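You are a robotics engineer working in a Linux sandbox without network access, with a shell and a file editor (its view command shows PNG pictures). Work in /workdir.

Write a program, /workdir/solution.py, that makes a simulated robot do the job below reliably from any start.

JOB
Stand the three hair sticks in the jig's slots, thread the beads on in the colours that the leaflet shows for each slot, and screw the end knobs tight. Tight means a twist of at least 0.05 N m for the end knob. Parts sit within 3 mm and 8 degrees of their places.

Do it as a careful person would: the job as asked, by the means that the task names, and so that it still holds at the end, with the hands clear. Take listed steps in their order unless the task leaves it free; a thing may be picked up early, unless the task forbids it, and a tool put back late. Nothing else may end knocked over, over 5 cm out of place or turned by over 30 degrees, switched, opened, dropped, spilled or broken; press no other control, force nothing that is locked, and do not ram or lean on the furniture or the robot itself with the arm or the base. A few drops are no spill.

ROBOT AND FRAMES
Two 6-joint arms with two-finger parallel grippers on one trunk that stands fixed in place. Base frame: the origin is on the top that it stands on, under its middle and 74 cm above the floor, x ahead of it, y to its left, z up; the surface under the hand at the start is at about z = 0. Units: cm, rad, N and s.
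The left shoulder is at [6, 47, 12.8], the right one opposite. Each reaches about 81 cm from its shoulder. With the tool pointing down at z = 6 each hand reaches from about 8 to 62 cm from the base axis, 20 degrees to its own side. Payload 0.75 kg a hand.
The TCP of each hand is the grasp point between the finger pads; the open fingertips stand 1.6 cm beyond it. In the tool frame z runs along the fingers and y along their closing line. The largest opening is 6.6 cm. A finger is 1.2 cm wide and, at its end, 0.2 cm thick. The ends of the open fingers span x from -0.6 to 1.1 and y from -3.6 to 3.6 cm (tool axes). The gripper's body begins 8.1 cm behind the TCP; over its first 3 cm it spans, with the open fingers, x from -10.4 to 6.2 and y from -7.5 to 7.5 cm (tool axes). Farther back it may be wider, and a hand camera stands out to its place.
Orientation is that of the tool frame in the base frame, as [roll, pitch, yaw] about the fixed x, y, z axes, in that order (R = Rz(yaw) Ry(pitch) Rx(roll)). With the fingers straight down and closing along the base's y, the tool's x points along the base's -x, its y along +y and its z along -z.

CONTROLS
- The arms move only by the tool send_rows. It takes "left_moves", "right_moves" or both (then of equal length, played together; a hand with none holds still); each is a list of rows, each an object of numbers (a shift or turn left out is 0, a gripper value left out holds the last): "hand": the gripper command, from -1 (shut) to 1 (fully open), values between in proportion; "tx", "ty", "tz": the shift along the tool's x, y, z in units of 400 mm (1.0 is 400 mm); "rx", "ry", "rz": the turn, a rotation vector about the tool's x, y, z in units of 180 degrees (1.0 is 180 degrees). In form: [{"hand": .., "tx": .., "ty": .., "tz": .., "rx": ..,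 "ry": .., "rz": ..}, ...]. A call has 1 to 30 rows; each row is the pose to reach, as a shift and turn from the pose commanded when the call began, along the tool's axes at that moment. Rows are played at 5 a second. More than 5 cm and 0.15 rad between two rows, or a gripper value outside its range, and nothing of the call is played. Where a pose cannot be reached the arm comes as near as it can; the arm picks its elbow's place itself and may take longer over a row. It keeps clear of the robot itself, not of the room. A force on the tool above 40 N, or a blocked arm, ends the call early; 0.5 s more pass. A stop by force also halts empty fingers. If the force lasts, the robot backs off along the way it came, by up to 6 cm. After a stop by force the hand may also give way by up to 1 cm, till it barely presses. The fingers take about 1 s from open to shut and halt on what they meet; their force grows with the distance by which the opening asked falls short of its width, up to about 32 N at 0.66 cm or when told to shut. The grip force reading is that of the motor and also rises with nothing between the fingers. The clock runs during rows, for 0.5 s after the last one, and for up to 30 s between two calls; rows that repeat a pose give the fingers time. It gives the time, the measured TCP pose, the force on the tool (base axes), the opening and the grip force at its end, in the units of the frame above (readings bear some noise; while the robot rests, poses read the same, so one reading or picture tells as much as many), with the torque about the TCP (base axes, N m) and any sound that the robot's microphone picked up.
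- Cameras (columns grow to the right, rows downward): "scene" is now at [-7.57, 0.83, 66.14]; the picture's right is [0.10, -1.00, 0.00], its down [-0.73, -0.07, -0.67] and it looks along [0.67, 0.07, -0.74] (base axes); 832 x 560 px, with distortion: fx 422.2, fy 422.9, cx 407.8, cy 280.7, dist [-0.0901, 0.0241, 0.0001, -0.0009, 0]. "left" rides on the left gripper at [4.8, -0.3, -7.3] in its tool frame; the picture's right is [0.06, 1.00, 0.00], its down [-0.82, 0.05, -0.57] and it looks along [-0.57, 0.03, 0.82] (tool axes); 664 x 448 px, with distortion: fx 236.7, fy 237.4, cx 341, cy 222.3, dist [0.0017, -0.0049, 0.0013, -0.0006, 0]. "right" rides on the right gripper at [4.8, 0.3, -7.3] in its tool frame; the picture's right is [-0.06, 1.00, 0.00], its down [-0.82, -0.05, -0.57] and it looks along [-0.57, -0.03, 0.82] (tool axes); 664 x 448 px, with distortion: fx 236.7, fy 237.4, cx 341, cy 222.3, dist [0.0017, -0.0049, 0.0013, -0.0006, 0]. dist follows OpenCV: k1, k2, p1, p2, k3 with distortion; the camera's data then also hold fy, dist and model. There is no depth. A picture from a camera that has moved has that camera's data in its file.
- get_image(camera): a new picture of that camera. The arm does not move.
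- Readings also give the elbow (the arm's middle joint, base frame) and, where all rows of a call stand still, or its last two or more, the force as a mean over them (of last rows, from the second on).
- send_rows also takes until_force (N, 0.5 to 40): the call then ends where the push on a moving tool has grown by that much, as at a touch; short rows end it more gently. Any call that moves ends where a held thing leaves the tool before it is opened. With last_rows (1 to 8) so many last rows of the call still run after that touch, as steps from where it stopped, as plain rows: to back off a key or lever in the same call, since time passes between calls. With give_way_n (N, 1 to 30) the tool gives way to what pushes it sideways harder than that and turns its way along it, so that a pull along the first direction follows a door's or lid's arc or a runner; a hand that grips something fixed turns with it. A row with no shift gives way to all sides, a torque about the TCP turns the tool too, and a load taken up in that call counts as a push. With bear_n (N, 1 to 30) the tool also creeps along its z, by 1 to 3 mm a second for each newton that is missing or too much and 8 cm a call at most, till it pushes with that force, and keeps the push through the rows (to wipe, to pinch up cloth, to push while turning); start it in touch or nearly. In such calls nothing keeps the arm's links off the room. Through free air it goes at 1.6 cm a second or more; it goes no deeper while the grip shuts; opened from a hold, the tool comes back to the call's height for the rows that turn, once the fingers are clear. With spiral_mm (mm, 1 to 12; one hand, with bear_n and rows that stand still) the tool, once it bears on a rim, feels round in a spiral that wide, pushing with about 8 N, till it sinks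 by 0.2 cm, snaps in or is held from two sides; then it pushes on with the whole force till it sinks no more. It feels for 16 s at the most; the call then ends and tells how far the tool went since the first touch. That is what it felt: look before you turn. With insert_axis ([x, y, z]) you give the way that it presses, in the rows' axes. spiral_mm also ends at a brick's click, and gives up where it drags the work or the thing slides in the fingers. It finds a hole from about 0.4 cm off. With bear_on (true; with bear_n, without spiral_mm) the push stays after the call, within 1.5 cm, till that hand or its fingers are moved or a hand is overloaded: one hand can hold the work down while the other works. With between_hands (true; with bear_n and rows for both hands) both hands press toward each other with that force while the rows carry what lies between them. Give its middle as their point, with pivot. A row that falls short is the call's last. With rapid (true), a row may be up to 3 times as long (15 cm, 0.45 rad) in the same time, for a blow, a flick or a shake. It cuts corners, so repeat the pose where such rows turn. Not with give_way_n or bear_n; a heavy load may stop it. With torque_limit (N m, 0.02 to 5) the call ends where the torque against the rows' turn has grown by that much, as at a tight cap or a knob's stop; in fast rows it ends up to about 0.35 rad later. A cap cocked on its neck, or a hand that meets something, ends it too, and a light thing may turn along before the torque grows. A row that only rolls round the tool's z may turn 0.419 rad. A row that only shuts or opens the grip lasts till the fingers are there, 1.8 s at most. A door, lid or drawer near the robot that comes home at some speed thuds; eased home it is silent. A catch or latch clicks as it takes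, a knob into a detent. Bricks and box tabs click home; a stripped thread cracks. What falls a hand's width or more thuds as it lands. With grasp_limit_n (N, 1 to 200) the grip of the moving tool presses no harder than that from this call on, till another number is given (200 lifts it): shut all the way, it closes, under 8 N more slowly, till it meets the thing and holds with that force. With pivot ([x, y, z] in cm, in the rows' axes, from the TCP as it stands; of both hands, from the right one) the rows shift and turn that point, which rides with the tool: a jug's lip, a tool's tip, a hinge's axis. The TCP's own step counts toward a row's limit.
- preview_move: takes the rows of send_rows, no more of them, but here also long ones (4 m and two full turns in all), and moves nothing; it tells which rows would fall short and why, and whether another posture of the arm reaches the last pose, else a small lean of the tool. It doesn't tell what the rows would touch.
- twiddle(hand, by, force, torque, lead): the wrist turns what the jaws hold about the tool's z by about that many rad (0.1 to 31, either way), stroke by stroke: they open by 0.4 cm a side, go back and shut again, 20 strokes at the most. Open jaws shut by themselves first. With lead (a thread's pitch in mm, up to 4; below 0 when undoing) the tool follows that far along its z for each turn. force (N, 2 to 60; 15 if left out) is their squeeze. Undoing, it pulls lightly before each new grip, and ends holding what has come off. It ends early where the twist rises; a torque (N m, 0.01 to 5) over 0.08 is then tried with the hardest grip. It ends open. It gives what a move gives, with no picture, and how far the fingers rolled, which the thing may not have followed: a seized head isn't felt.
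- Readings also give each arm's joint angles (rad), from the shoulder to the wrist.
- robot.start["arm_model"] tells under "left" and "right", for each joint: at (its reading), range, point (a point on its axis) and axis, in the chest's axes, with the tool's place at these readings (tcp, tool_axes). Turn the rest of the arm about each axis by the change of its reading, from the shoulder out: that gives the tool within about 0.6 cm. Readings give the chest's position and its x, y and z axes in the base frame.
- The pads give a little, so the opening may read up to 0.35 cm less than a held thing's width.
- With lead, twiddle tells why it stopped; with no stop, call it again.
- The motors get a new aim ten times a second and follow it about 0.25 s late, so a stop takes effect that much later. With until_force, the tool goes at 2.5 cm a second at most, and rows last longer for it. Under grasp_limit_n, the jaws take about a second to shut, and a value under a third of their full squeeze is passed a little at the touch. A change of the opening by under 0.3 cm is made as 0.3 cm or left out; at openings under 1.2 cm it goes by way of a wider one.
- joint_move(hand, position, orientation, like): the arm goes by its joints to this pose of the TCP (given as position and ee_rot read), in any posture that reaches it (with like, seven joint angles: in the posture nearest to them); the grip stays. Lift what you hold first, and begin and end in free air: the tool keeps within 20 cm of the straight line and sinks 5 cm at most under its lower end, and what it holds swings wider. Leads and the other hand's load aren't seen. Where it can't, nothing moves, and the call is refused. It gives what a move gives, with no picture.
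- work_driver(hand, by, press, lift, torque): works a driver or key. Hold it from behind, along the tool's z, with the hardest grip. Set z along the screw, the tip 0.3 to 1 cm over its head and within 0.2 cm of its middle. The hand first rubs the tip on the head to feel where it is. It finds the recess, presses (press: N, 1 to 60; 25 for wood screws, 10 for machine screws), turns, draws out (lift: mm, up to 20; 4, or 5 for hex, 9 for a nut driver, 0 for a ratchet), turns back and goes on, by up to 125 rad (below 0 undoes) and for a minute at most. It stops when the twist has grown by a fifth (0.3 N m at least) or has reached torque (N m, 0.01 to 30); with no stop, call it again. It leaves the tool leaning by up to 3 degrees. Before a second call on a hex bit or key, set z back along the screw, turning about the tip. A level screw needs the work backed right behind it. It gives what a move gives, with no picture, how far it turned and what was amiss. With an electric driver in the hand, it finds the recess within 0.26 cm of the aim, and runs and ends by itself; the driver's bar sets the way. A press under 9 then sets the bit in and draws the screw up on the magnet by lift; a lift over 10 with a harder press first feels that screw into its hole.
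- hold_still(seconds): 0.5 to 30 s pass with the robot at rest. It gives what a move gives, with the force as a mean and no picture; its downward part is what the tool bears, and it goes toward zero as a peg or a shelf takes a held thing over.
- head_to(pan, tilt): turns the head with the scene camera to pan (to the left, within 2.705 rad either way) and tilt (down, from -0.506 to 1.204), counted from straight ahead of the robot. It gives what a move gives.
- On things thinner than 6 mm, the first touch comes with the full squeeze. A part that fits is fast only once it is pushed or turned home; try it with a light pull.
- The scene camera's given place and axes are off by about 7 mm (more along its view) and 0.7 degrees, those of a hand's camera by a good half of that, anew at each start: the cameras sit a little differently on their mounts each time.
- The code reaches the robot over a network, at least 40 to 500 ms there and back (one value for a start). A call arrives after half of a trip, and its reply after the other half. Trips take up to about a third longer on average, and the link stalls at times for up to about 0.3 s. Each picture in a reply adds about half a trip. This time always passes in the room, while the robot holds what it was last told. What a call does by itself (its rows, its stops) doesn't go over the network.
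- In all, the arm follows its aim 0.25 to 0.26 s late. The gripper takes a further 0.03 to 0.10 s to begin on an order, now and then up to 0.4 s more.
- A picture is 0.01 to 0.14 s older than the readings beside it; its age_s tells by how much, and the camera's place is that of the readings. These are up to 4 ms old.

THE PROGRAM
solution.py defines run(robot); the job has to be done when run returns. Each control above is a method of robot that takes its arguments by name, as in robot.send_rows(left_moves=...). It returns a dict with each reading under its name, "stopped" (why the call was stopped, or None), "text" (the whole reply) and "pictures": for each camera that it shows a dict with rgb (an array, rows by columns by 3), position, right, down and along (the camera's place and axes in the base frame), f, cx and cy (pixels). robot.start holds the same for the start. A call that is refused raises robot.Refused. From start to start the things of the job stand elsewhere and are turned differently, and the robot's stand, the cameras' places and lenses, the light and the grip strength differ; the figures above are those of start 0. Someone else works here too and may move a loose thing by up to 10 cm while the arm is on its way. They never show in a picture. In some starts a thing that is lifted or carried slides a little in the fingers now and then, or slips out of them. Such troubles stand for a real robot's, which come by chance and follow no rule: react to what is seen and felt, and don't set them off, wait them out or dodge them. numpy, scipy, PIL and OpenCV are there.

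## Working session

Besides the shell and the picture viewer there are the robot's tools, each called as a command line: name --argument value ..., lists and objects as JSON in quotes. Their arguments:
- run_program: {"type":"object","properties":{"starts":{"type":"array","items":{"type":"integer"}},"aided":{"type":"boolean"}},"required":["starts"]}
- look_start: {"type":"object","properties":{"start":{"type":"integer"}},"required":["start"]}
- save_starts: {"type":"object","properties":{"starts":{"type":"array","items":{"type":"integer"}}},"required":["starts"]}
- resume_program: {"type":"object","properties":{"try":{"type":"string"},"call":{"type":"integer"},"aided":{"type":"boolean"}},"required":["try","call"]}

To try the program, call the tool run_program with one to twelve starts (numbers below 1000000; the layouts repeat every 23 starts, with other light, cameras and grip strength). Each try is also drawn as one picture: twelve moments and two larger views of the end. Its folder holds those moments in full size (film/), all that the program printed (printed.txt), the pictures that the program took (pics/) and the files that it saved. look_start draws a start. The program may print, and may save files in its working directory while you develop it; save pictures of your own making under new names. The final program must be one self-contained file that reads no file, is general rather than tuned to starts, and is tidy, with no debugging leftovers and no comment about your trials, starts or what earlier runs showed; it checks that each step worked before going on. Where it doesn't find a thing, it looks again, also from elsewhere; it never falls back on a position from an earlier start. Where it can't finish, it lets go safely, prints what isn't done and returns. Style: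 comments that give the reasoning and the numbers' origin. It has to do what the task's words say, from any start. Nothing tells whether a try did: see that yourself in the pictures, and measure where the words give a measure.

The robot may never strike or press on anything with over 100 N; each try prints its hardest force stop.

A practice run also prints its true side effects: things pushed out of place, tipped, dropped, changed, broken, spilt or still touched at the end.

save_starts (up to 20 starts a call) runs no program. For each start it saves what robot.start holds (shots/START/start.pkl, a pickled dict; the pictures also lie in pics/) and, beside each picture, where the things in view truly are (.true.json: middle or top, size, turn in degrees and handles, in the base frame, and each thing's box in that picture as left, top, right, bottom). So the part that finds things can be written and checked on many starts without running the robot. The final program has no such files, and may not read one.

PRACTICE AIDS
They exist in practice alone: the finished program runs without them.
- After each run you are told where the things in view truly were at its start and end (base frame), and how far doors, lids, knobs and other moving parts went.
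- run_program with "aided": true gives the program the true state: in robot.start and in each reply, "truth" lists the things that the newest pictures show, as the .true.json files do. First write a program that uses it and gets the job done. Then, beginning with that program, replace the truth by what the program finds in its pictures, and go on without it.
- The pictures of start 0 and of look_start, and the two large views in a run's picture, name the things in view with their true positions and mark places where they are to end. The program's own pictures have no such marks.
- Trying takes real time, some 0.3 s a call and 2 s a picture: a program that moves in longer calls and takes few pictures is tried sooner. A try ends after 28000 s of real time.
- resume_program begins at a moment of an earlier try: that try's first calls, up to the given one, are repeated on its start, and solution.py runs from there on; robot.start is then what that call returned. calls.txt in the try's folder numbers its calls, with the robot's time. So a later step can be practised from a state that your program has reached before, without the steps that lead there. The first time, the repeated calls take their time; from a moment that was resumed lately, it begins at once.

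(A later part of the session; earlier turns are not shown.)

View /workdir/v/a.png

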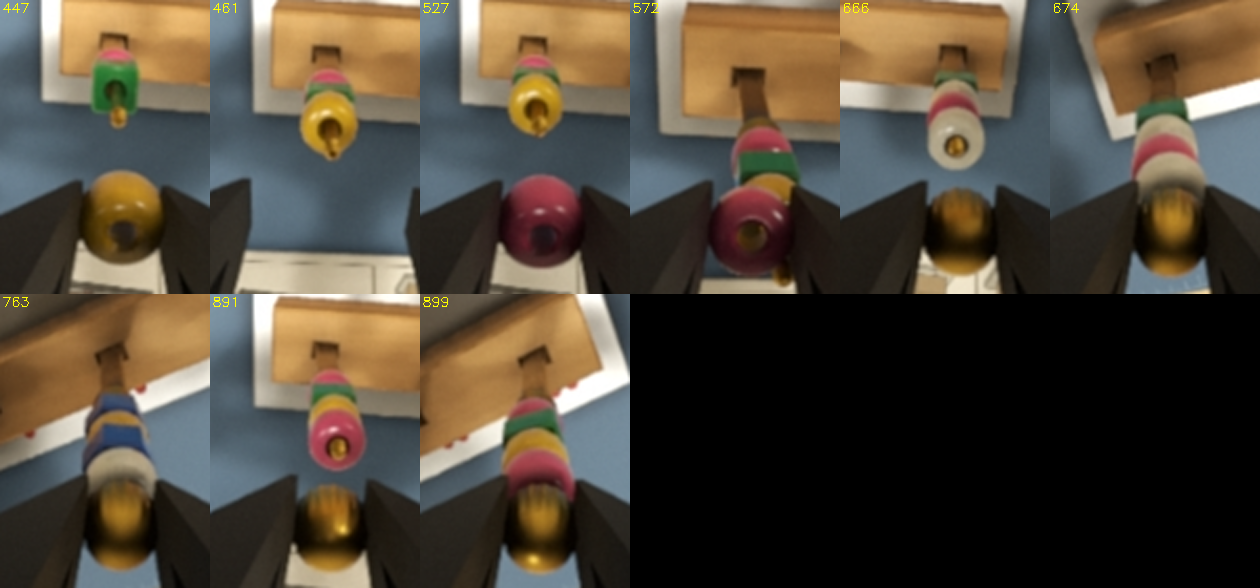

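```bash
cd /workdir; wc -l src/*.py; cat src/s1_geom.py src/s2_view.py src/s3_arm.py
```

```text
   92 src/s1_geom.py
  142 src/s2_view.py
  190 src/s3_arm.py
  265 src/s4_models.py
   66 src/s4b_find.py
   85 src/s5_calib.py
  101 src/s6_room.py
  180 src/s7_job.py
   53 src/s7b_leaflet.py
  216 src/s8_sticks.py
  253 src/s9_parts.py
  197 src/s9b_pins.py
   95 src/s9z_run.py
 1935 total
import itertools

import cv2
import numpy as np
from scipy import ndimage
from scipy.optimize import least_squares
from scipy.spatial import ConvexHull
from scipy.spatial.transform import Rotation

cv2.setNumThreads(1)


class Trouble(Exception):
    """A step did not work out; the text says which."""


# ---------------------------------------------------------------- geometry
# Lengths are in cm and angles in rad. A pose is a 4 x 4 matrix.

UP = np.array([0.0, 0.0, 1.0])
FINGERS_DOWN = np.diag([-1.0, 1.0, -1.0])


def turn(vector):
    return cv2.Rodrigues(np.asarray(vector, float))[0]


def turn_vector(matrix):
    return Rotation.from_matrix(matrix[:3, :3]).as_rotvec()


def pose(rotation=np.eye(3), position=(0, 0, 0)):
    result = np.eye(4)
    result[:3, :3], result[:3, 3] = rotation, position
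    return result


def inverse(frame):
    return pose(frame[:3, :3].T, -frame[:3, :3].T @ frame[:3, 3])


def apply(frame, points):
    return np.asarray(points, float) @ frame[:3, :3].T + frame[:3, 3]


def nudge(six):
    """The pose for a shift (first three numbers) and a turn vector (last three)."""
    return pose(turn(six[3:6]), six[:3])


def six_of(frame):
    return np.r_[frame[:3, 3], turn_vector(frame)]


def flat(x, y, yaw, z=0.0):
    return pose(turn([0, 0, yaw]), (x, y, z))


def moved(frame, shift):
    return pose(frame[:3, :3], frame[:3, 3] + shift)


def pointing_down(position, yaw=0.0, tilt=0.0):
    """A tool pose with the fingers down; tilt swings their tips away from the camera's side."""
    return pose(turn([0, 0, yaw]) @ turn([0, -tilt, 0]) @ FINGERS_DOWN, position)


def norm(vectors):
    return np.linalg.norm(vectors, axis=-1)


def unit(vectors):
    vectors = np.asarray(vectors, float)
    return vectors / (norm(vectors)[..., None] + 1e-12)


def swing(source, target):
    """The shortest turn that takes one direction to another."""
    axis = np.cross(unit(source), unit(target))
    return turn(unit(axis) * np.arctan2(norm(axis), unit(source) @ unit(target)))


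def wrap(angle, period=2 * np.pi):
    return (angle + period / 2) % period - period / 2


def around(point, radius):
    return point[0] - radius, point[0] + radius, point[1] - radius, point[1] + radius


def heading(vector):
    return np.arctan2(vector[1], vector[0])


# ---------------------------------------------------------------- pictures and edge fitting

STEP = 0.5      # px between the samples of a profile across an edge
RANDOM = np.random.default_rng(0)


def sample(image, pixels):
    grid = np.asarray(pixels, np.float32).reshape(len(pixels), -1, 2)
    values = cv2.remap(image, grid[..., 0], grid[..., 1], cv2.INTER_LINEAR, borderMode=cv2.BORDER_REPLICATE)
    return values.reshape(np.shape(pixels)[:-1] + image.shape[2:])


class View:
    """A picture with its lens. camera is its best known pose, free marks what no finger hides."""

    def __init__(self, picture):
        self.image = np.asarray(picture["rgb"], np.float32)
        self.focal = np.array([picture["f"], picture.get("fy", picture["f"])])
        self.centre = np.array([picture["cx"], picture["cy"]])
        self.distortion = np.array(picture.get("dist", np.zeros(5)), float)
        axes = np.transpose([picture["right"], picture["down"], picture["along"]])
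        self.camera = pose(Rotation.from_matrix(axes).as_matrix(), picture["position"])
        self.free = np.pad(np.ones(np.subtract(self.image.shape[:2], 4), np.uint8), 2)

    def project(self, points, frame=None):
        """Pixels of points; frame is their pose in the camera (default: they are in the base frame)."""
        points = apply(inverse(self.camera) if frame is None else frame, points)
        x, y = np.moveaxis(points[..., :2] / np.maximum(points[..., 2:], 0.3), -1, 0)
        k1, k2, p1, p2, k3 = self.distortion
        r = np.minimum(x * x + y * y, 4)
        scale = 1 + r * (k1 + r * (k2 + r * k3))
        return np.stack([x * scale + 2 * p1 * x * y + p2 * (r + 2 * x * x),
                         y * scale + 2 * p2 * x * y + p1 * (r + 2 * y * y)], -1) * self.focal + self.centre

    def ray(self, pixel):
        """The direction of a pixel in the camera's axes."""
        lens = np.array([[self.focal[0], 0, self.centre[0]], [0, self.focal[1], self.centre[1]], [0, 0, 1]])
        return unit(np.r_[cv2.undistortPoints(np.reshape(pixel, (1, 1, 2)).astype(float), lens,
                                              self.distortion).ravel(), 1])

    def on_level(self, pixel, z):
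        ray = self.camera[:3, :3] @ self.ray(pixel)
        return self.camera[:3, 3] + ray * (z - self.camera[2, 3]) / ray[2]

    def shows(self, pixels):
        return sample(self.free, np.clip(pixels, -9, 9999)) > 0

    def profiles(self, pixels, normals, reach):
        """Offsets along the normals, the colours there, and how fast these change."""
        offsets = np.arange(-int(reach / STEP) - 4, int(reach / STEP) + 5) * STEP
        line = pixels[:, None] + offsets[:, None] * normals[:, None]
        along = normals[:, None, ::-1] * [-1, 1]
        colours = sum(sample(self.image, line + k * along) for k in (-1, 0, 1)) / 3
        return offsets[1:-1], colours[:, 1:-1], norm(colours[:, 2:] - colours[:, :-2])


def nearest_edges(offsets, strength, reach):
    """Each profile's best edge near offset 0, to a fraction of a pixel, and its strength."""
    peak = strength >= ndimage.maximum_filter1d(strength, 3, axis=1)
    best = np.clip((peak * np.sqrt(strength) * np.exp(-0.5 * (offsets / reach) ** 2)).argmax(1), 2, len(offsets) - 3)
    around = np.take_along_axis(strength, best[:, None] + np.arange(-2, 3), 1)
    weights = np.maximum(around - 0.4 * around[:, 2:3], 0) + 1e-6
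    return offsets[best] + STEP * (weights @ np.arange(-2, 3)) / weights.sum(1), around[:, 2]


def along_lines(view, frame, starts, ends, spacing):
    """Points about spacing px apart on straight edges, with their pixels and normals."""
    starts, ends = np.asarray(starts, float), np.asarray(ends, float)
    run = view.project(ends, frame) - view.project(starts, frame)
    length = np.r_[0, np.cumsum(np.minimum(norm(run), 600))]
    at = np.arange(spacing / 2, length[-1], spacing)
    edge = np.searchsorted(length, at) - 1
    share = (at - length[edge]) / np.diff(length)[edge]
    points = starts[edge] + (ends - starts)[edge] * share[:, None]
    return points, view.project(points, frame), unit(run[edge, ::-1] * [1, -1])


def pixel_motion(view, frame, points, normals):
    """How far each point moves along its normal for each of the six motions of the frame."""
    still = view.project(points, frame)
    return np.stack([((view.project(points, frame @ nudge(motion)) - still) * normals).sum(1) / 1e-4
                     for motion in np.eye(6) * 1e-4], 1)


def search_motion(offsets, evidence, motion, centre, spread):
    """The motion that puts most points on edges: random trials, narrowing down on the best."""
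    trials = centre + RANDOM.normal(size=(3000, 6)) * spread
    rows = np.arange(len(evidence))
    for blur in (2.5, 2, 1.5, 1, 0.7, 0.5):
        smooth = ndimage.gaussian_filter1d(evidence, blur / STEP, axis=1, mode="constant")
        smooth[:, [0, -1]] = 0
        index = np.clip((trials @ motion.T - offsets[0]) / STEP + 0.5, 0, len(offsets) - 1).astype(int)
        score = smooth[rows, index].mean(1) - 0.004 * (((trials - centre) / (spread + 1e-9)) ** 2).sum(1)
        elite = trials[np.argsort(-score)[:40]]
        a, b, c = elite[RANDOM.integers(40, size=(3, 1000))]
        trials = np.vstack([elite, a + 0.5 * (b - c) + 0.02 * RANDOM.normal(size=(1000, 6)) * spread])
    return elite[0]


class Fit:
    """Moves a frame, along its own axes and within spread, till a model's edges lie on the pictures'.

    sights pairs each view with its camera's pose in the frame's parent. edges(view, frame in
    the camera) gives points, pixels and outward normals. Wide reaches are searched, narrow
    ones refined. With pivot, spread is about that pose instead of the frame. support is the
    share of the points that end on an edge."""

    def __init__(self, edges, sights, frame, spread, reaches=(8, 3, 1.5, 1.5), cue=None, pivot=None):
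        self.frame, self.support, self.count = frame, 0.0, 0
        lever = np.eye(4) if pivot is None else inverse(frame) @ pivot
        spread = np.asarray(spread, float) + 1e-6
        for reach in reaches:
            parts = []
            for view, camera in sights:
                local = inverse(camera) @ self.frame
                points, pixels, normals = edges(view, local)
                if len(points):
                    offsets, colours, strength = view.profiles(pixels, normals, reach)
                    parts.append((points, pixels, normals, strength * (cue(colours) if cue else 1),
                                  pixel_motion(view, local @ lever, apply(inverse(lever), points), normals)))
            if sum(len(part[0]) for part in parts) < 12:
                self.support, self.count = 0.0, 0
                return
            self.points, pixels, self.normals, strength, motion = (np.concatenate(x) for x in zip(*parts))
            back = six_of(inverse(self.frame @ lever) @ frame @ lever)
            if reach > 3:
                step = search_motion(offsets, strength / (strength + 30), motion, back, spread)
                self.frame = self.frame @ lever @ nudge(step) @ inverse(lever)
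                continue
            found, strength = nearest_edges(offsets, strength, reach)
            step = np.zeros(6)
            for scale in (reach, reach / 2, reach / 3, reach / 3):
                # Neighbouring points err together, so one counts as good to 1 px only.
                weights = strength ** 2 / (strength ** 2 + 12 ** 2) / (1 + ((found - motion @ step) / scale) ** 2) ** 2
                self.information = motion.T * weights @ motion + np.diag(spread ** -2)
                step = np.linalg.solve(self.information, motion.T * weights @ found + back / spread ** 2)
            self.frame = self.frame @ lever @ nudge(step) @ inverse(lever)
            self.good = (np.abs(found - motion @ step) < 0.7) & (strength > 8)
            self.pixels = pixels + found[:, None] * self.normals
            self.support, self.count = self.good.mean(), self.good.sum()


# ---------------------------------------------------------------- the arms

JOINTS = [0, 1, 3, 4, 5, 6]     # of the seven readings the third is a joint with no range
FULL_OPENING = 6.6
WRIST_TO_TCP = 20.1             # from the arm model
LEAST_ELBOW = 0.6               # the elbow is straight at 0.2; nearer to that, poses get touchy
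LEAST_WRIST = 0.4               # likewise the wrist, which is straight at 0


class Arm:
    """One arm, driven in joint space so that friction and zero errors can be allowed for."""

    def __init__(self, robot, side):
        self.robot, self.side = robot, side
        model, chest = robot.start["arm_model"][side], np.array(robot.start["chest position"])
        self.model_angles = np.array(model["at"])[JOINTS]
        self.limits = np.array(model["range"])[JOINTS]
        self.points = np.array(model["point"])[JOINTS] + chest
        self.axes = unit(np.array(model["axis"])[JOINTS])
        self.model_tool = pose(Rotation.from_matrix(np.transpose(model["tool_axes"])).as_matrix(),
                               np.array(model["tcp"]) + chest)
        self.shoulder = self.points[1]
        self.zero = np.zeros(6)             # true joint angle minus its reading
        self.shift = np.zeros(3)            # the arm's place relative to where the head saw the jig
        self.mount = np.eye(4)              # the hand camera in the tool frame
        # Each joint rests short of its command by  offset + friction * (sign of its last motion).
        # Both are tracked by a Kalman filter; the first guesses are typical readings, in mrad.
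        self.lag = np.array([[0, 0, 0, 0, 0, 0], [3, 11, 8.5, 10, 3.5, 3]]).T / 1000
        self.lag_cov = np.array([np.diag(v) ** 2 for v in zip([3, 10, 10, 4, 5, 3], [1.5, 4, 3, 4, 2, 1.5])]) / 1e6
        self.read(robot.start)
        self.command, self.in_step = self.q.copy(), False

    # -- kinematics

    def chain(self, q):
        """Joint axes, points on them, and the tool's pose at the true angles q."""
        rotation, shift, axes, points = np.eye(3), np.zeros(3), np.empty((6, 3)), np.empty((6, 3))
        for i in range(6):
            axes[i], points[i] = rotation @ self.axes[i], rotation @ self.points[i] + shift
            step = turn(axes[i] * (q[i] - self.model_angles[i]))
            rotation, shift = step @ rotation, step @ (shift - points[i]) + points[i]
        return axes, points, pose(rotation, shift) @ self.model_tool

    def invert(self, goal, q):
        """Damped Newton steps from q; a turn of 1 rad counts as 20 cm."""
        for _ in range(30):
            axes, points, tool = self.chain(q)
            error = np.r_[goal[:3, 3] - tool[:3, 3], 20 * turn_vector(goal[:3, :3] @ tool[:3, :3].T)]
            if norm(error) < 1e-3:
                return q, True
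            jacobian = np.vstack([np.cross(axes, tool[:3, 3] - points).T, 20 * axes.T])
            step = np.linalg.solve(jacobian.T @ jacobian + 0.01 * np.eye(6), jacobian.T @ error)
            q = q + step * min(1, 0.4 / np.abs(step).max())
        return q, False

    def tool(self, q=None):
        return moved(self.chain((self.q if q is None else q) + self.zero)[2], self.shift)

    def solve(self, goal, near=None):
        """The readings at which the tool is truly at goal (elbow up), or None if out of reach."""
        goal = moved(goal, -self.shift)
        wrist = goal[:3, 3] - WRIST_TO_TCP * goal[:3, 2] - self.shoulder
        if not 12 < norm(wrist) < 60:
            return None
        if near is None:
            bend = 2 * np.arccos(norm(wrist) / 60.6)            # both links are 30.3 long
            lift = np.pi / 2 - np.arcsin(wrist[2] / norm(wrist)) - bend / 2
            sense = np.sign(self.axes[0, 2])                    # the arms are mirror images of each other
            near = np.array([sense * heading(wrist), lift - 0.2, bend + 0.2, 0, 0, 0])
            in_wrist = Rotation.from_matrix(self.chain(near)[2][:3, :3].T @ goal[:3, :3])
            near[3:] = in_wrist.as_euler("ZYZ") * [sense, 1, sense]
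        q, found = self.invert(goal, near + self.zero)
        q = q - self.zero
        inside = np.all(q > self.limits[:, 0] + 0.08) and np.all(q < self.limits[:, 1] - 0.08)
        return q if found and inside and q[2] > LEAST_ELBOW and q[4] > LEAST_WRIST else None

    # -- talking to the robot

    def read(self, reply):
        """The pose is read more finely than the angles, so the angles are refined from it."""
        self.reply = reply
        tool = pose(Rotation.from_euler("xyz", reply[self.side + "_ee_rot"]).as_matrix(),
                    reply[self.side + "_position"])
        self.q = self.invert(tool, np.array(reply[self.side + "_joint angles"])[JOINTS])[0]
        self.width = reply[self.side + "_gripper_width"]
        self.squeeze = reply[self.side + "_grasp_force"]

    def get_in_step(self):
        """Rows count from the commanded pose, which is not reported; an absolute move fixes it."""
        self.command = self.q + self.lag[:, 0]
        tool = self.chain(self.command)[2]
        self.read(self.robot.joint_move(
            hand=self.side, position=tool[:3, 3].tolist(), like=np.insert(self.command, 2, 0).tolist(),
            orientation=Rotation.from_matrix(tool[:3, :3]).as_euler("xyz").tolist()))
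        self.in_step = True

    def send(self, commands, opening=None, **options):
        """Plays joint commands as rows, 30 to a call. Returns False if a torque_limit ended them."""
        for first in range(0, len(commands), 30):
            origin, rows = inverse(self.chain(self.command)[2]), []
            for q in commands[first:first + 30]:
                row = six_of(origin @ self.chain(q)[2]) / [40, 40, 40, np.pi, np.pi, np.pi]
                rows.append(dict(zip(("tx", "ty", "tz", "rx", "ry", "rz"), row.tolist())))
                if opening is not None:
                    rows[-1]["hand"] = float(2 * opening / FULL_OPENING - 1)
            self.read(self.robot.send_rows(**{self.side + "_moves": rows}, **options))
            self.command = q
            stopped = self.reply["stopped"]
            if stopped:                         # after a stop the measured pose is the commanded one
                self.command, self.in_step = self.q.copy(), False
                if "torque_limit" in options and "torque" in stopped:
                    return False
                raise Trouble(stopped.split(";")[0])
        return True

    def follow(self, path, speed=3.0, free=True, **options):
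        """Runs through joint readings at up to speed cm a row, easing in and out.

        In free air the lag that is left at the end trains the friction model."""
        path = np.vstack([self.q, path])
        tools = [self.tool(q) for q in path]
        steps = [six_of(inverse(a) @ b) for a, b in zip(tools, tools[1:])]
        rows = np.r_[0, np.cumsum([max(norm(s[:3]) / speed, norm(s[3:]) / min(0.11, speed / 12), 1e-6)
                                   for s in steps])]
        pace = np.ones(int(np.ceil(rows[-1])) + 1)
        pace[0], pace[-1] = 0.6, 0.4
        commands, last, run = [], self.q, np.zeros(6)
        for at in np.cumsum(pace) * rows[-1] / pace.sum():
            q = np.array([np.interp(at, rows, path[:, j]) for j in range(6)])
            run = np.where((q - last) * run > 0, run + q - last, q - last)
            commands.append(q + self.lag[:, 0] + self.lag[:, 1] * np.clip(run / 0.001, -1, 1))
            last = q
        self.send(commands + commands[-1:], **options)
        travel = norm((self.q - path[0])[:5])
        # The offsets come from gravity, so they drift as the posture changes, most in the big joints.
        self.lag_cov[:, 0, 0] += (np.array([5, 40, 40, 5, 20, 3]) / 1000 * travel) ** 2 + 3e-4 ** 2
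        for j in range(6):
            if free and min(abs(run[j]), np.abs(self.q[j] - path[:, j]).max()) > 0.002:
                seen = np.array([1, np.sign(run[j])])
                gain = self.lag_cov[j] @ seen / (seen @ self.lag_cov[j] @ seen + 0.002 ** 2)
                self.lag[j] += gain * (self.command[j] - self.q[j] - seen @ self.lag[j])
                self.lag_cov[j] -= np.outer(gain, seen @ self.lag_cov[j])

    def straight(self, goal, q=None):
        """Joint readings along the straight line to goal, or None if it leaves the reach."""
        q = self.q if q is None else q
        start, path = self.tool(q), []
        six = six_of(inverse(start) @ goal)
        count = int(max(norm(six[:3]) / 1.5, norm(six[3:]) / 0.15)) + 1
        for k in range(1, count + 1):
            q = self.solve(start @ nudge(six * k / count), q)
            if q is None:
                return None
            path.append(q)
        return path

    def go(self, goal, **options):
        path = self.straight(goal)
        if path is None:
            raise Trouble(f"the {self.side} hand cannot reach {goal[:3, 3].round(1)}")
        self.follow(path, **options)

    def miss(self, goal):
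        """Where the tool is relative to goal, along goal's axes."""
        return (inverse(goal) @ self.tool())[:3, 3]

    def reach(self, goal, tolerance, speed=0.6):
        """A move in free air that is repeated while friction leaves it short."""
        for _ in range(4):
            self.go(goal, speed=speed)
            if np.all(np.abs(self.miss(goal)) < tolerance):
                break

    def grip(self, opening, **options):
        self.send([self.command] * 2, opening, **options)

    def holds(self, width=None):
        """The pads give, so the opening reads up to 0.35 less than the width between them."""
        return self.squeeze > 3 and (self.width > 0.5 if width is None else -0.35 < self.width - width < 0.12)

    def relax(self):
        """Takes the allowance for friction out of the command, so the tool presses on nothing."""
        self.send([self.q + self.lag[:, 0]] * 2)

    def roll(self, angle, step, **options):
        """Turns only the last joint, to a reading. Returns False if a torque_limit ended it."""
        angles = np.linspace(self.command[5], angle, int(abs(angle - self.command[5]) / step) + 2)
        return self.send([np.r_[self.command[:5], a] for a in np.r_[angles[1:], angle]], **options)
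```

```bash
cd /workdir; cat src/s4_models.py src/s4b_find.py src/s5_calib.py src/s6_room.py
```

```text
# ---------------------------------------------------------------- what the things look like
# Sizes were measured in calibrated pictures of the kit and of the hand.

PLATE = np.array([4.15, 9.44, 1.33])        # the jig's plate: half depth, half length, top
BLOCK = np.array([1.59, 8.18, 5.6])         # the block on it
SLOTS = (5.8, 0.0, -5.8)                    # y of slots 1, 2 and 3, marked by as many red dots
DOTS = np.array([(-2.89, y, PLATE[2]) for y in (5.8, 0.45, -0.45, -4.9, -5.8, -6.7)])
FINGERTIP = 1.6                             # beyond the TCP


def ring(radius, z, count=32, phase=0.0):
    angle = phase + np.arange(count) * 2 * np.pi / count
    return np.c_[radius * np.cos(angle), radius * np.sin(angle), np.full(count, z)]


def rectangle(x, y, z):
    return np.array([(-x, -y, z), (x, -y, z), (x, y, z), (-x, y, z)])


def select(keep, *arrays):
    return tuple(array[keep] for array in arrays)


def finger_corners(opening, side):
    """Near and far corner of a fingertip, its inner edge's far end, and its outer edge's two ends."""
    corners = np.array([(0.79, 0, FINGERTIP), (-0.19, 0, FINGERTIP), (-2.62, 0.68, -5),
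                        (0.79, 0.2, FINGERTIP), (1.61, 1.97, -2.5)])
    return (corners + [0, opening / 2, 0]) * [1, side, 1]


def finger_edges(opening):
    def edges(view, frame):
        starts, ends = [], []
        for side in (-1, 1):
            near, far, inner, tip, outer = finger_corners(opening, side)
            for a, b, share in ((near, far, 0.85), (far, inner, 0.6), (tip, outer, 0.7)):
                starts.append(a + 0.1 * (b - a))
                ends.append(a + share * (b - a))
        return along_lines(view, frame, starts, ends, 3)
    return edges


def mask_fingers(view, mount, opening):
    """Blanks each finger and the round boss at its root."""
    root = np.array([(2, 2.3, -5), (2, 0.7, -5.5), (-3.2, 0.8, -6.5), (-3.2, 4, -7.5), (2.5, 4, -7.5)])
    boss = np.vstack([ring(1.1, y, 12)[:, [0, 2, 1]] + [1.85, 0, -5.45] for y in (0.7, 2.6)])
    for side in (-1, 1):
        base, bulge = ((cloud + [0, opening / 2, 0]) * [1, side, 1] for cloud in (root, boss))
        for cloud in (np.vstack([finger_corners(opening, side), base]), bulge):
            hull = cv2.convexHull(np.round(view.project(cloud, inverse(mount))).astype(np.int32))
            cv2.fillConvexPoly(view.free, hull, 0)
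    view.free = cv2.erode(view.free, np.ones((3, 3), np.uint8))


def jig_edges(view, frame):
    """The jig's clean edges: where a side face shows, the edge above it is too faint to use."""
    eye = inverse(frame)[:3, 3]
    facing = np.array([-eye[1], eye[0], eye[1], -eye[0]])
    loops = [(rectangle(*PLATE), facing < PLATE[[1, 0, 1, 0]]),
             (rectangle(*BLOCK), facing < BLOCK[[1, 0, 1, 0]] - 0.5),
             (rectangle(*BLOCK[:2], PLATE[2]), facing > BLOCK[[1, 0, 1, 0]] + 2)]
    starts = np.vstack([loop[use] for loop, use in loops])
    ends = np.vstack([np.roll(loop, -1, 0)[use] for loop, use in loops])
    spacing = 1300 / norm(eye) / 15
    dots = [ring(0.286, 0, 12) + dot for dot in DOTS]
    parts = (along_lines(view, frame, starts, ends, spacing),
             along_lines(view, frame, np.vstack(dots), np.vstack([np.roll(d, -1, 0) for d in dots]), spacing / 2))
    points, pixels, normals = (np.concatenate(x) for x in zip(*parts))
    towards = eye - points + 1e-9
    low, high = ((BLOCK - 0.03) * [-1, -1, 0] - points) / towards, (BLOCK - 0.03 - points) / towards
    behind_block = np.maximum(np.minimum(low, high).max(1), 0) < np.maximum(low, high).min(1)
    clear = view.shows(pixels + 2 * normals) & view.shows(pixels - 2 * normals)
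    return select(~behind_block & clear, points, pixels, normals)


def from_above(view, z, box, cell):
    """The picture redrawn on the level z over box (x0, x1, y0, y1), and where it is seen."""
    x, y = np.meshgrid(np.arange(box[0], box[1], cell), np.arange(box[2], box[3], cell), indexing="ij")
    points = apply(inverse(view.camera), np.stack([x, y, np.full_like(x, z)], -1))
    pixels = view.project(points, np.eye(4))
    return sample(view.image, pixels), view.shows(pixels) & (norm(points[..., :2]) < 2 * points[..., 2])


def blurred(image, sigma):
    return cv2.GaussianBlur(np.float32(image), (0, 0), sigma)


def shifted(image, cells):
    return cv2.warpAffine(image, np.float32([[1, 0, -cells[1]], [0, 1, -cells[0]]]), image.shape[1::-1])


def find_jig(view, box, yaws):
    """Looks for the six red dots together with the three dark slots. Gives a score to 1 and a pose."""
    cell = 0.15
    plate, seen = from_above(view, PLATE[2], box, cell)
    red = blurred(np.log((plate[..., 0] + 20) / (plate[..., 1] + 20)), 1.3)
    red = np.float32(np.clip(cv2.morphologyEx(red, cv2.MORPH_TOPHAT, np.ones((9, 9))) / 0.3, 0, 1) * seen)
    block, seen = from_above(view, BLOCK[2], box, cell)
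    dark = cv2.morphologyEx(blurred(np.log(block[..., 0] + 20), 1.5), cv2.MORPH_BLACKHAT, np.ones((11, 11)))
    dark = cv2.dilate(np.float32(np.clip(dark / 0.5, 0, 1) * seen), np.ones((7, 7)))
    near_red, best = cv2.dilate(red, np.ones((3, 3))), (-1, None)
    for yaw in yaws:
        rotation = turn([0, 0, yaw]) / cell
        dots = [shifted(near_red, rotation @ dot) for dot in DOTS]
        slots = [shifted(dark, rotation @ [0, y, 0]) for y in SLOTS]
        gaps = np.max([shifted(red, rotation @ [DOTS[0, 0], y, 0]) for y in (-3, 3, 4.5, 7.1)], 0)
        score = blurred((np.mean(dots, 0) + np.min(dots, 0) + np.mean(slots, 0) + np.min(slots, 0)) / 4 - gaps / 2, 1)
        i, j = np.unravel_index(score.argmax(), score.shape)
        if score[i, j] > best[0]:
            best = score[i, j], flat(box[0] + i * cell, box[2] + j * cell, yaw)
    return best


def solid_edges(pieces, rims=(), spacing=2.0, held=False):
    """Edges of a thing made of convex pieces (point clouds, nearest first) and of rims on it.

    A rim is (loop, how many of the pieces can hide it). Fingers lie behind what they hold."""
    def edges(view, frame):
        parts, hulls = [], []

        def add(loop, hiders):
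            points, pixels, normals = along_lines(view, frame, loop, np.roll(loop, -1, 0), spacing)
            keep = np.all((pixels > 3) & (pixels < np.subtract(view.image.shape[1::-1], 4)), 1)
            if not held and len(points):
                keep &= view.shows(pixels)
            for hull in hiders:
                outward = unit((np.roll(hull, -1, 0) - hull)[:, ::-1] * [1, -1])
                keep &= (pixels @ outward.T - (hull * outward).sum(1)).max(1) > 1
            parts.append(select(keep, points, pixels, normals))

        for cloud in pieces:
            pixels = view.project(cloud, frame)
            order = cv2.convexHull(np.float32(pixels), returnPoints=False).ravel()
            add(cloud[order], hulls)
            hulls.append(pixels[order])
        for loop, hiders in rims:
            add(loop, hulls[:hiders])
        return tuple(np.concatenate(x) for x in zip(*parts))
    return edges


def lathe(*profile):
    return np.vstack([ring(radius, z) for radius, z in profile])


# A hair stick has its origin at the blade's point, z along it and y across the flat blade.
COLLAR = 9.7                                # the middle of the brass collar, which is 1 cm high
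STICK_LENGTH = 15.5
BRASS_WORK = [lathe((0.19, 14.93), (0.19, 15.36), (0.08, STICK_LENGTH)),
              lathe((0.182, 10.2), (0.182, 14.93)), lathe((0.58, 9.2), (0.58, 10.2))]
SECTION = np.vstack([rectangle(0.15, 0.35, 0), rectangle(0.1, 0.4, 0)])          # its edges are bevelled
BLADE = np.vstack([rectangle(0.05, 0.08, 0), SECTION + UP, SECTION + 9.2 * UP])
COLLAR_RIM = [(ring(0.58, 10.2), 2)]
RACK_PITCH, RACK_FLOOR = 4.75, 0.8
SHEET = np.array([42.4, 30.2])              # a leaflet's card; it leans back by 30 degrees
MAT_BLUE = np.array([0.8, 1.0, 1.2])        # the mat's mean red and blue against its green


def white_balance(view, jig):
    """Gains that take out a camera's colour cast, judged by the blue mat round the jig."""
    x, y = jig[:2, 3]
    top, seen = from_above(view, 0, (x - 14, x + 13, y - 24, y + 24), 0.5)
    colour = np.median(top[seen & (top[..., 2] > 1.1 * top[..., 0])], 0)
    return np.float32(MAT_BLUE * colour[1] / colour)


def brassiness(colours):
    """0 to 1: brass holds far less blue than even wood in shadow."""
    return np.clip((np.log((colours[..., 0] + colours[..., 1] + 12) / (2 * colours[..., 2] + 12)) - 0.75) / 0.4, 0, 1)


def brass_inside(colours):
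    return 0.1 + np.roll(ndimage.uniform_filter1d(brassiness(colours), 5, axis=1), 4, 1)


def find_rack(view, box):
    """Three brass collars in a row, each with its pin above and its dark blade below."""
    cell = 0.15

    def level(z, measure, slack):
        image, seen = from_above(view, z, box, cell)
        return cv2.dilate(blurred(measure(image) * seen, 1.2), np.ones((slack, slack)))

    def darkness(image):
        return np.clip(1.6 - image.max(2) / 90, 0, 1)

    collar = level(RACK_FLOOR + COLLAR, brassiness, 3)
    stick = collar * (1 + np.mean([level(z, brassiness, 5) for z in (13, 14, 15)], 0)
                      + np.mean([level(z, darkness, 5) for z in (6.5, 7.5, 8.5)], 0)) / 3
    best = -1, None
    for yaw in np.radians(range(-90, 90, 2)):
        step = turn([0, 0, yaw])[:, 0] * RACK_PITCH / cell
        three = [shifted(np.float32(stick), k * step) for k in (-1, 0, 1)]
        score = blurred(np.min(three, 0) + np.mean(three, 0), 1.5) / 2
        i, j = np.unravel_index(score.argmax(), score.shape)
        if score[i, j] > best[0]:
            best = score[i, j], flat(box[0] + i * cell, box[2] + j * cell, yaw)
    return best


def on_sheet(across, up):
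    """Points of a leaflet in its frame, from cm to the reader's right of its middle and cm up it."""
    across, up = np.broadcast_arrays(across, up)
    return np.stack([up * np.sin(np.pi / 6), -across, up * np.cos(np.pi / 6)], -1)


def sheet_edges(view, frame):
    corners = on_sheet(np.array([-1, 1, 1, -1]) * SHEET[0] / 2, np.array([0, 0, 1, 1]) * SHEET[1])
    points, pixels, normals = along_lines(view, frame, np.roll(corners, -1, 0), corners, 4)
    return select(view.shows(pixels), points, pixels, normals)


def paper_inside(colours):
    white = colours.min(2)
    return np.clip((np.roll(white, 5, 1) - np.roll(white, -5, 1)) / 25, 0, 1)


def find_leaflet(view, near):
    fit = Fit(sheet_edges, [(view, view.camera)], near, [2, 3, 0, 0, 0, 0.05], (30, 12, 5, 3), paper_inside)
    return Fit(sheet_edges, [(view, view.camera)], fit.frame, [0.3] * 3 + [0.01] * 3, (3, 2, 1.5), paper_inside)


def prism(sides, radius, bevel, corner):
    """A bead with flat sides, one of them facing y, with bevelled edges and cut corners."""
    return np.array([turn([0, 0, 2 * np.pi * k / sides]) @ (sign * (r * np.tan(np.pi / sides) - corner), r, z)
                     for r, z in ((radius - bevel, -0.6), (radius, bevel - 0.6), (radius, 0.6 - bevel), (radius - bevel, 0.6))
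                     for k in range(sides) for sign in (-1, 1)])


# Beads and knobs have z along the hole and their origin 0.6 above the foot, half a bead's height.
BEAD = 1.2
BARREL = lathe((0.55, -0.6), (0.77, -0.45), (0.81, -0.25), (0.81, 0.25), (0.77, 0.45), (0.55, 0.6))
KNOB = lathe((0.62, -0.6), (0.72, -0.5), (0.72, 0.27), (0.64, 0.5), (0.48, 0.7), (0.25, 0.85), (0.05, 0.9))
# For each kind: its outline, its width between the fingers and the number of its flat sides.
SHAPES = {"white": (BARREL, 1.6, 0), "pink": (BARREL, 1.6, 0), "yellow": (BARREL, 1.6, 0),
          "green": (prism(4, 0.725, 0.095, 0.125), 1.4, 4), "blue": (prism(6, 0.76, 0.075, 0), 1.5, 6),
          "knob": (KNOB, 1.4, 0)}


class Part:
    """A bead or a knob. frame is in the base frame, or in the tool's while the part is held."""

    def __init__(self, kind, frame, score=1.0):
        self.kind, self.frame, self.score = kind, frame, score
        self.sure, self.failures = False, 0

    outline = property(lambda self: SHAPES[self.kind][0])
    sides = property(lambda self: SHAPES[self.kind][2])
    place = property(lambda self: self.frame[:3, 3])
    upright = property(lambda self: self.frame[2, 2] > 0.7)

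    @property
    def width(self):
        """Between the fingers; a six-sided bead that lies on its side is taken by its corners."""
        return SHAPES[self.kind][1] / (np.cos(np.pi / 6) if self.sides == 6 and not self.upright else 1)

    def edges(self, held=False):
        def visible(view, frame):
            eye = unit(inverse(frame)[:3, 3])
            end = np.sign(eye[2])
            holed = abs(eye[2]) > 0.55 and (self.kind != "knob" or end < 0)
            return solid_edges([self.outline], [(ring(0.258, 0.46 * end), 0)] * int(holed), 1.5, held)(view, frame)
        return visible


# ---------------------------------------------------------------- finding beads and knobs

WORK_AREA, CELL = (3, 63, -27, 57), 0.2
# Each kind's log(red / green) and log(blue / green) after white balance, and how much they vary.
HUES = {"white": (0.01, -0.06, 0.07, 0.10), "pink": (0.58, 0.2, 0.2, 0.13), "yellow": (0.13, -0.85, 0.08, 0.3),
        "knob": (0.27, -0.8, 0.08, 0.28), "green": (-0.6, -0.52, 0.2, 0.16), "blue": (-0.4, 0.5, 0.13, 0.09)}


def tones(colours):
    """Two measures of hue, which light and shade change little, and one of brightness."""
    red, green, blue = np.moveaxis(np.log(colours + 8), -1, 0)
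    return np.stack([red - green, blue - green, 0.5 * np.log(colours.mean(-1) + 8)], -1)


def likeness(tone, kind):
    hue = HUES[kind]
    return np.exp(-0.25 * (((tone[..., :2] - hue[:2]) / hue[2:]) ** 2).sum(-1))


def part_scores(view, tall_things, area):
    """For each kind a map of spots of its colour and size, and a map of how well the view shows them."""
    top, seen = from_above(view, 0.8, area, CELL)
    eye, corner = view.camera[:3, 3], np.array(area[::2])
    seen = np.uint8(seen)
    for cloud in tall_things:
        shadow = eye[:2] + (cloud[:, :2] - eye[:2]) * (eye[2] - 0.8) / np.maximum(eye[2] - cloud[:, 2:], 2)
        cv2.fillConvexPoly(seen, cv2.convexHull(np.int32((shadow - corner)[:, ::-1] / CELL)), 0)
    cells = np.stack(np.indices(seen.shape, np.float32), -1)
    slant = (cells * CELL + corner - eye[:2]) / (eye[2] - 0.8)
    tone = tones(blurred(top, 0.6))

    def at(offset):
        return sample(tone, (cells + offset / CELL)[..., ::-1])

    # Rings inside, just outside and well outside a bead's outline, which a slanted view draws out.
    inner, outer, far = (np.array([at(radius * way + share * slant * (unit(slant) @ way)[..., None])
                                   for way in ring(1, 0, 12)[:, :2]])
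                         for radius, share in ((0.5, 0.2), (1.08, 0.65), (1.7, 0.65)))
    hue_gap, light_gap = norm((inner - outer)[..., :2]), np.maximum(inner - outer, 0)[..., 2]
    # One side in twelve may match its background by chance. White stands out by its brightness too.
    coloured, white = (np.clip(np.partition(gap, 1, axis=0)[1] / 0.2 - 0.25, 0, 1)
                       for gap in (hue_gap, np.hypot(hue_gap, light_gap)))
    overflow = np.median(norm((outer - far)[..., :2]), 0) / (np.median(norm((inner - far)[..., :2]), 0) + 0.05)
    own = np.median(inner, 0)
    hole = np.clip((own - at(0.3 * slant))[..., 2] / 0.08, 0, 1)
    cues = {"white": white, "yellow": coloured * (0.7 + 0.3 * hole), "knob": coloured * (1 - 0.4 * hole)}
    scores = [cues.get(kind, coloured) * likeness(own, kind) * np.clip(2 - 4 * overflow, 0, 1) for kind in HUES]
    pixels_per_cm = view.focal[0] / eye[2] / (1 + norm(slant) ** 2)
    return np.float32(scores), cv2.erode(seen, np.ones((9, 9))) * np.clip(pixels_per_cm - 2.5, 0, 7)


def find_parts(views, tall_things, area):
    """Parts on which the views agree, the surest first."""
    total, weight = 0, 0
    for view in views:
        scores, quality = part_scores(view, tall_things, area)
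        total = total + np.array([cv2.dilate(score, np.ones((3, 3))) for score in scores]) * quality
        weight = weight + quality
    total, parts = np.array([blurred(score / (weight + 0.5), 1.2) for score in total]), []
    while total.max() > 0.25:
        kind, i, j = np.unravel_index(total.argmax(), total.shape)
        parts.append(Part(list(HUES)[kind], flat(area[0] + i * CELL, area[2] + j * CELL, 0, BEAD / 2), total.max()))
        total[:, max(i - 7, 0):i + 8, max(j - 7, 0):j + 8] = 0
    return parts


# ---------------------------------------------------------------- calibration

def fit_mount(arm, view):
    """Finds the camera's true place on the hand from the fingers' edges (stated error: 4 mm, 0.4 deg)."""
    given = inverse(arm.chain(arm.q)[2]) @ view.camera

    def beside_dark(colours):
        return ndimage.minimum_filter1d(colours.max(2), 7, axis=1) < 90

    fit = Fit(finger_edges(arm.width), [(view, given)], np.eye(4), [0.45] * 3 + [0.003] * 3,
              (35, 8, 3, 1.5), beside_dark)
    arm.mount = inverse(fit.frame) @ given
    return fit.support > 0.85


def lock_on_jig(view, jig, spread, tries=3):
    """Fits the jig from a rough pose; spread is (cm across the view, cm along it, rad)."""
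    for _ in range(tries):
        pivot = pose(swing(UP, view.camera[:3, 3] - jig[:3, 3]), jig[:3, 3] + 3 * UP)
        reach = np.clip(3 * spread[0] * view.focal[0] / norm(view.camera[:3, 3] - jig[:3, 3]), 6, 20)
        fit = Fit(jig_edges, [(view, view.camera)], jig, np.repeat(spread, (2, 1, 3)), (reach, 5, 3, 1.5), pivot=pivot)
        if fit.support > 0.8 and fit.count > 90:
            return fit
    return None


def search_jig(view, near):
    """With the joints' zeros still unknown the camera may be some cm off, also in height."""
    given, (x, y), found = view.camera, near[:2, 3], []
    for lift in (0, -1.2, 1.2, -2.4, 2.4, -3.6, 3.6):
        view.camera = moved(given, lift * UP)
        score, jig = find_jig(view, (x - 14, x + 14, y - 16, y + 16), heading(near[:, 0]) + np.radians(range(-12, 13, 3)))
        found.append((score, moved(jig, -lift * UP)))
    view.camera = given
    for _, jig in sorted(found, key=lambda item: -item[0])[:3]:
        fit = lock_on_jig(view, jig, (0.3, 1.0, 0.05))
        if fit:
            return fit
    return None


class Calibration:
    """Works out an arm's joint zeros from its camera's views of the jig."""

    # Spreads of the joint zeros (stated: 2 to 6 deg at the hand), of the arm's place (the head
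    # camera's error) and of what the fingers' edges leave open about the camera's place.
    SPREAD = np.r_[[0.035] * 6, 1.5, 1.5, 0.05, [0.05] * 3, [0.006] * 3]

    def __init__(self, arm, jig):
        self.arm, self.jig, self.mount = arm, jig, arm.mount
        self.values, self.sightings = np.zeros(15), []

    def add(self, view):
        fit = lock_on_jig(view, self.jig, (0.5, 0.7, 0.02) if len(self.sightings) > 2 else (1, 1, 0.04))
        fit = fit or search_jig(view, self.jig)
        if fit:
            fit = Fit(jig_edges, [(view, view.camera)], fit.frame, [2] * 3 + [0.05] * 3, (1.5, 1.5))
            # No posture fits the model better than about half a millimetre and 0.15 deg.
            covariance = np.linalg.inv(fit.information) / 4 + np.diag([0.06] * 3 + [0.003] * 3) ** 2
            root = np.linalg.cholesky(np.linalg.inv(covariance)).T
            self.sightings.append((view.q, inverse(view.camera) @ fit.frame, root))
            self.solve()
        return bool(fit)

    def use(self, values):
        tips = pose(position=(0, 0, FINGERTIP))
        self.arm.zero, self.arm.shift = values[:6], values[6:9]
        self.arm.mount = tips @ nudge(values[9:]) @ inverse(tips) @ self.mount

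    def errors(self, values):
        self.use(values)
        arm, errors = self.arm, [values / self.SPREAD]
        for q, seen, root in self.sightings:
            errors.append(root @ six_of(inverse(arm.tool(q) @ arm.mount @ seen) @ self.jig))
        return np.concatenate(errors)

    def solve(self):
        self.values = least_squares(self.errors, self.values, x_scale=self.SPREAD, loss="soft_l1",
                                    f_scale=2, max_nfev=12).x
        misfit = norm(self.errors(self.values)[15:].reshape(-1, 6))
        if len(misfit) > 4 and misfit.max() > 8:        # a view that locked on the wrong edges
            del self.sightings[misfit.argmax()]
            self.solve()


# ---------------------------------------------------------------- keeping clear of things

def box_points(frame, half, gap=0.8):
    """Points on the top and the sides of a box that stands on the table (half depth, half length, top)."""
    axes = [np.linspace(low, high, int((high - low) / gap) + 2) for low, high in zip(np.multiply(half, [-1, -1, 0]), half)]
    grid = np.stack(np.meshgrid(*axes), -1).reshape(-1, 3)
    return apply(frame, grid[(np.abs(grid) > np.subtract(half, 1e-6)).any(1)])


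def post_points(x, y, radius, top):
    count = max(6, int(8 * radius))
    return np.vstack([ring(radius, z, count) for z in np.linspace(top, 0.3, int(top / 0.7) + 2)]) + [x, y, 0]


def hand_boxes(opening, load):
    """The hand and the points of its load as boxes (x0, x1, y0, y1, z0, z1); its body is padded by 0.6 cm."""
    body = np.array([(-3.3, 3.3, -7.5, 7.5, -11.3, -8.1),       # the fingers' rail
                     (3.0, 6.4, -1.4, 1.4, -9.2, -6.6),         # the camera
                     (-10.6, -3.0, -2.3, 2.3, -14.5, -8.8),     # the box opposite
                     (-3.0, 3.0, -3.0, 3.0, -23.0, -11.3)]) + np.tile([-0.6, 0.6], 3)
    boxes = list(body) + [np.repeat(point, 2) + np.tile([-0.9, 0.9], 3) for point in load]
    for front, back in zip((1.6, 0.8, 0, -1.2, -2.6, -4), (0.8, 0, -1.2, -2.6, -4, -8.1)):
        rise = FINGERTIP - back
        x = max(-0.2 - 0.37 * rise, -3.2), 3.1 if back < -4 else 0.8 + 0.2 * rise
        outer = opening / 2 + min(0.2 + 0.43 * rise, 2.7)
        boxes += [(*x, opening / 2, outer, back, front), (*x, -outer, -opening / 2, back, front)]
    return np.array(boxes)


def segment_distance(points, a, b):
    share = np.clip((points - a) @ (b - a) / ((b - a) @ (b - a)), 0, 1)
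    return norm(points - a - share[:, None] * (b - a))


class Room:
    """What stands on the table, as named point clouds, and ways round it."""

    def __init__(self, arms):
        self.things = {}
        # Each arm's foot plate and turret, and the head's post; only the hands can meet these.
        self.robot = np.vstack([post_points(*arm.shoulder[:2], radius, top) for arm in arms
                                for radius, top in ((11, 1.5), (7.5, 9), (6, 17))] + [post_points(-3, 0, 5, 30)])

    def clearance(self, arm, path, opening, load=(), without=()):
        """The least gap along the path, up to 5 cm. The fingertips may come down to the table."""
        things = np.vstack([cloud for name, cloud in self.things.items() if name not in without] + [[(0, 0, 999)]])
        points, tall = np.vstack([things, self.robot]), things[things[:, 2] > 4]
        boxes, least = hand_boxes(opening, load), 5.0
        middles, halves = (boxes[:, 1::2] + boxes[:, ::2]) / 2, (boxes[:, 1::2] - boxes[:, ::2]) / 2
        for q in path:
            _, joints, tool = arm.chain(q + arm.zero)
            tool, (elbow, wrist) = moved(tool, arm.shift), joints[[2, 4]] + arm.shift
            local = apply(inverse(tool), points)
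            local = local[(np.abs(local[:, 0] + 2) < 14) & (np.abs(local[:, 1]) < 13) & (local[:, 2] < 17)]
            if len(local):
                least = min(least, norm(np.maximum(np.abs(local[:, None] - middles) - halves, 0)).min())
            lowest = apply(tool, middles)[:, 2] - halves @ np.abs(tool[2, :3])
            least = min(least, lowest[:4].min(), lowest[-6:].min(),
                        segment_distance(tall, elbow, wrist).min() - 4,
                        segment_distance(tall, wrist + 12 * unit(elbow - wrist), wrist).min() - 6,
                        segment_distance(tall, arm.shoulder, elbow).min() - 4.5)
        return least

    @staticmethod
    def lift(arm, q, height):
        """The way up from q to a height, drawing in towards the shoulder where the reach ends."""
        path, tool = [q], arm.tool(q)
        while tool[2, 3] < height - 0.01:
            inwards = unit((arm.shoulder - tool[:3, 3]) * [1, 1, 0])
            for pull in (0, 0.5, 1, 2, -1):
                step = moved(tool, min(1.5, height - tool[2, 3]) * (UP + pull * inwards))
                q = arm.solve(step, path[-1])
                if q is not None:
                    break
            else:
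                break
            path.append(q)
            tool = step
        return path

    def route(self, arm, goal, opening, load=(), without=(), margin=1.5):
        """Up, across and down to the readings goal, no higher than needed. None if there is no way."""
        def gap(path):
            return self.clearance(arm, path, opening, load, without)

        best, start_gap, goal_gap = (0.15, None), gap([arm.q]), gap([goal])
        for height in (0, 9, 14, 20, 24, 28, 33):
            up, down = self.lift(arm, arm.q, height), self.lift(arm, goal, height)[::-1]
            count = int(np.abs((down[0] - up[-1]) * [50, 50, 35, 15, 15, 8]).max() / 1.5) + 2
            across = np.linspace(up[-1], down[0], count)
            if min(arm.tool(q)[2, 3] for q in across[::3]) < min(5, arm.tool()[2, 3], arm.tool(goal)[2, 3]) - 0.5:
                continue
            spare = min(gap(up) / min(margin, max(start_gap - 0.2, 0.05)), gap(down) / min(margin, max(goal_gap - 0.2, 0.05)),
                        gap(across) / margin)
            if spare > best[0]:
                best = spare, up + list(across) + down
            if spare >= 1:
                break
        return best[1] if best[0] > 0.4 else None
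```

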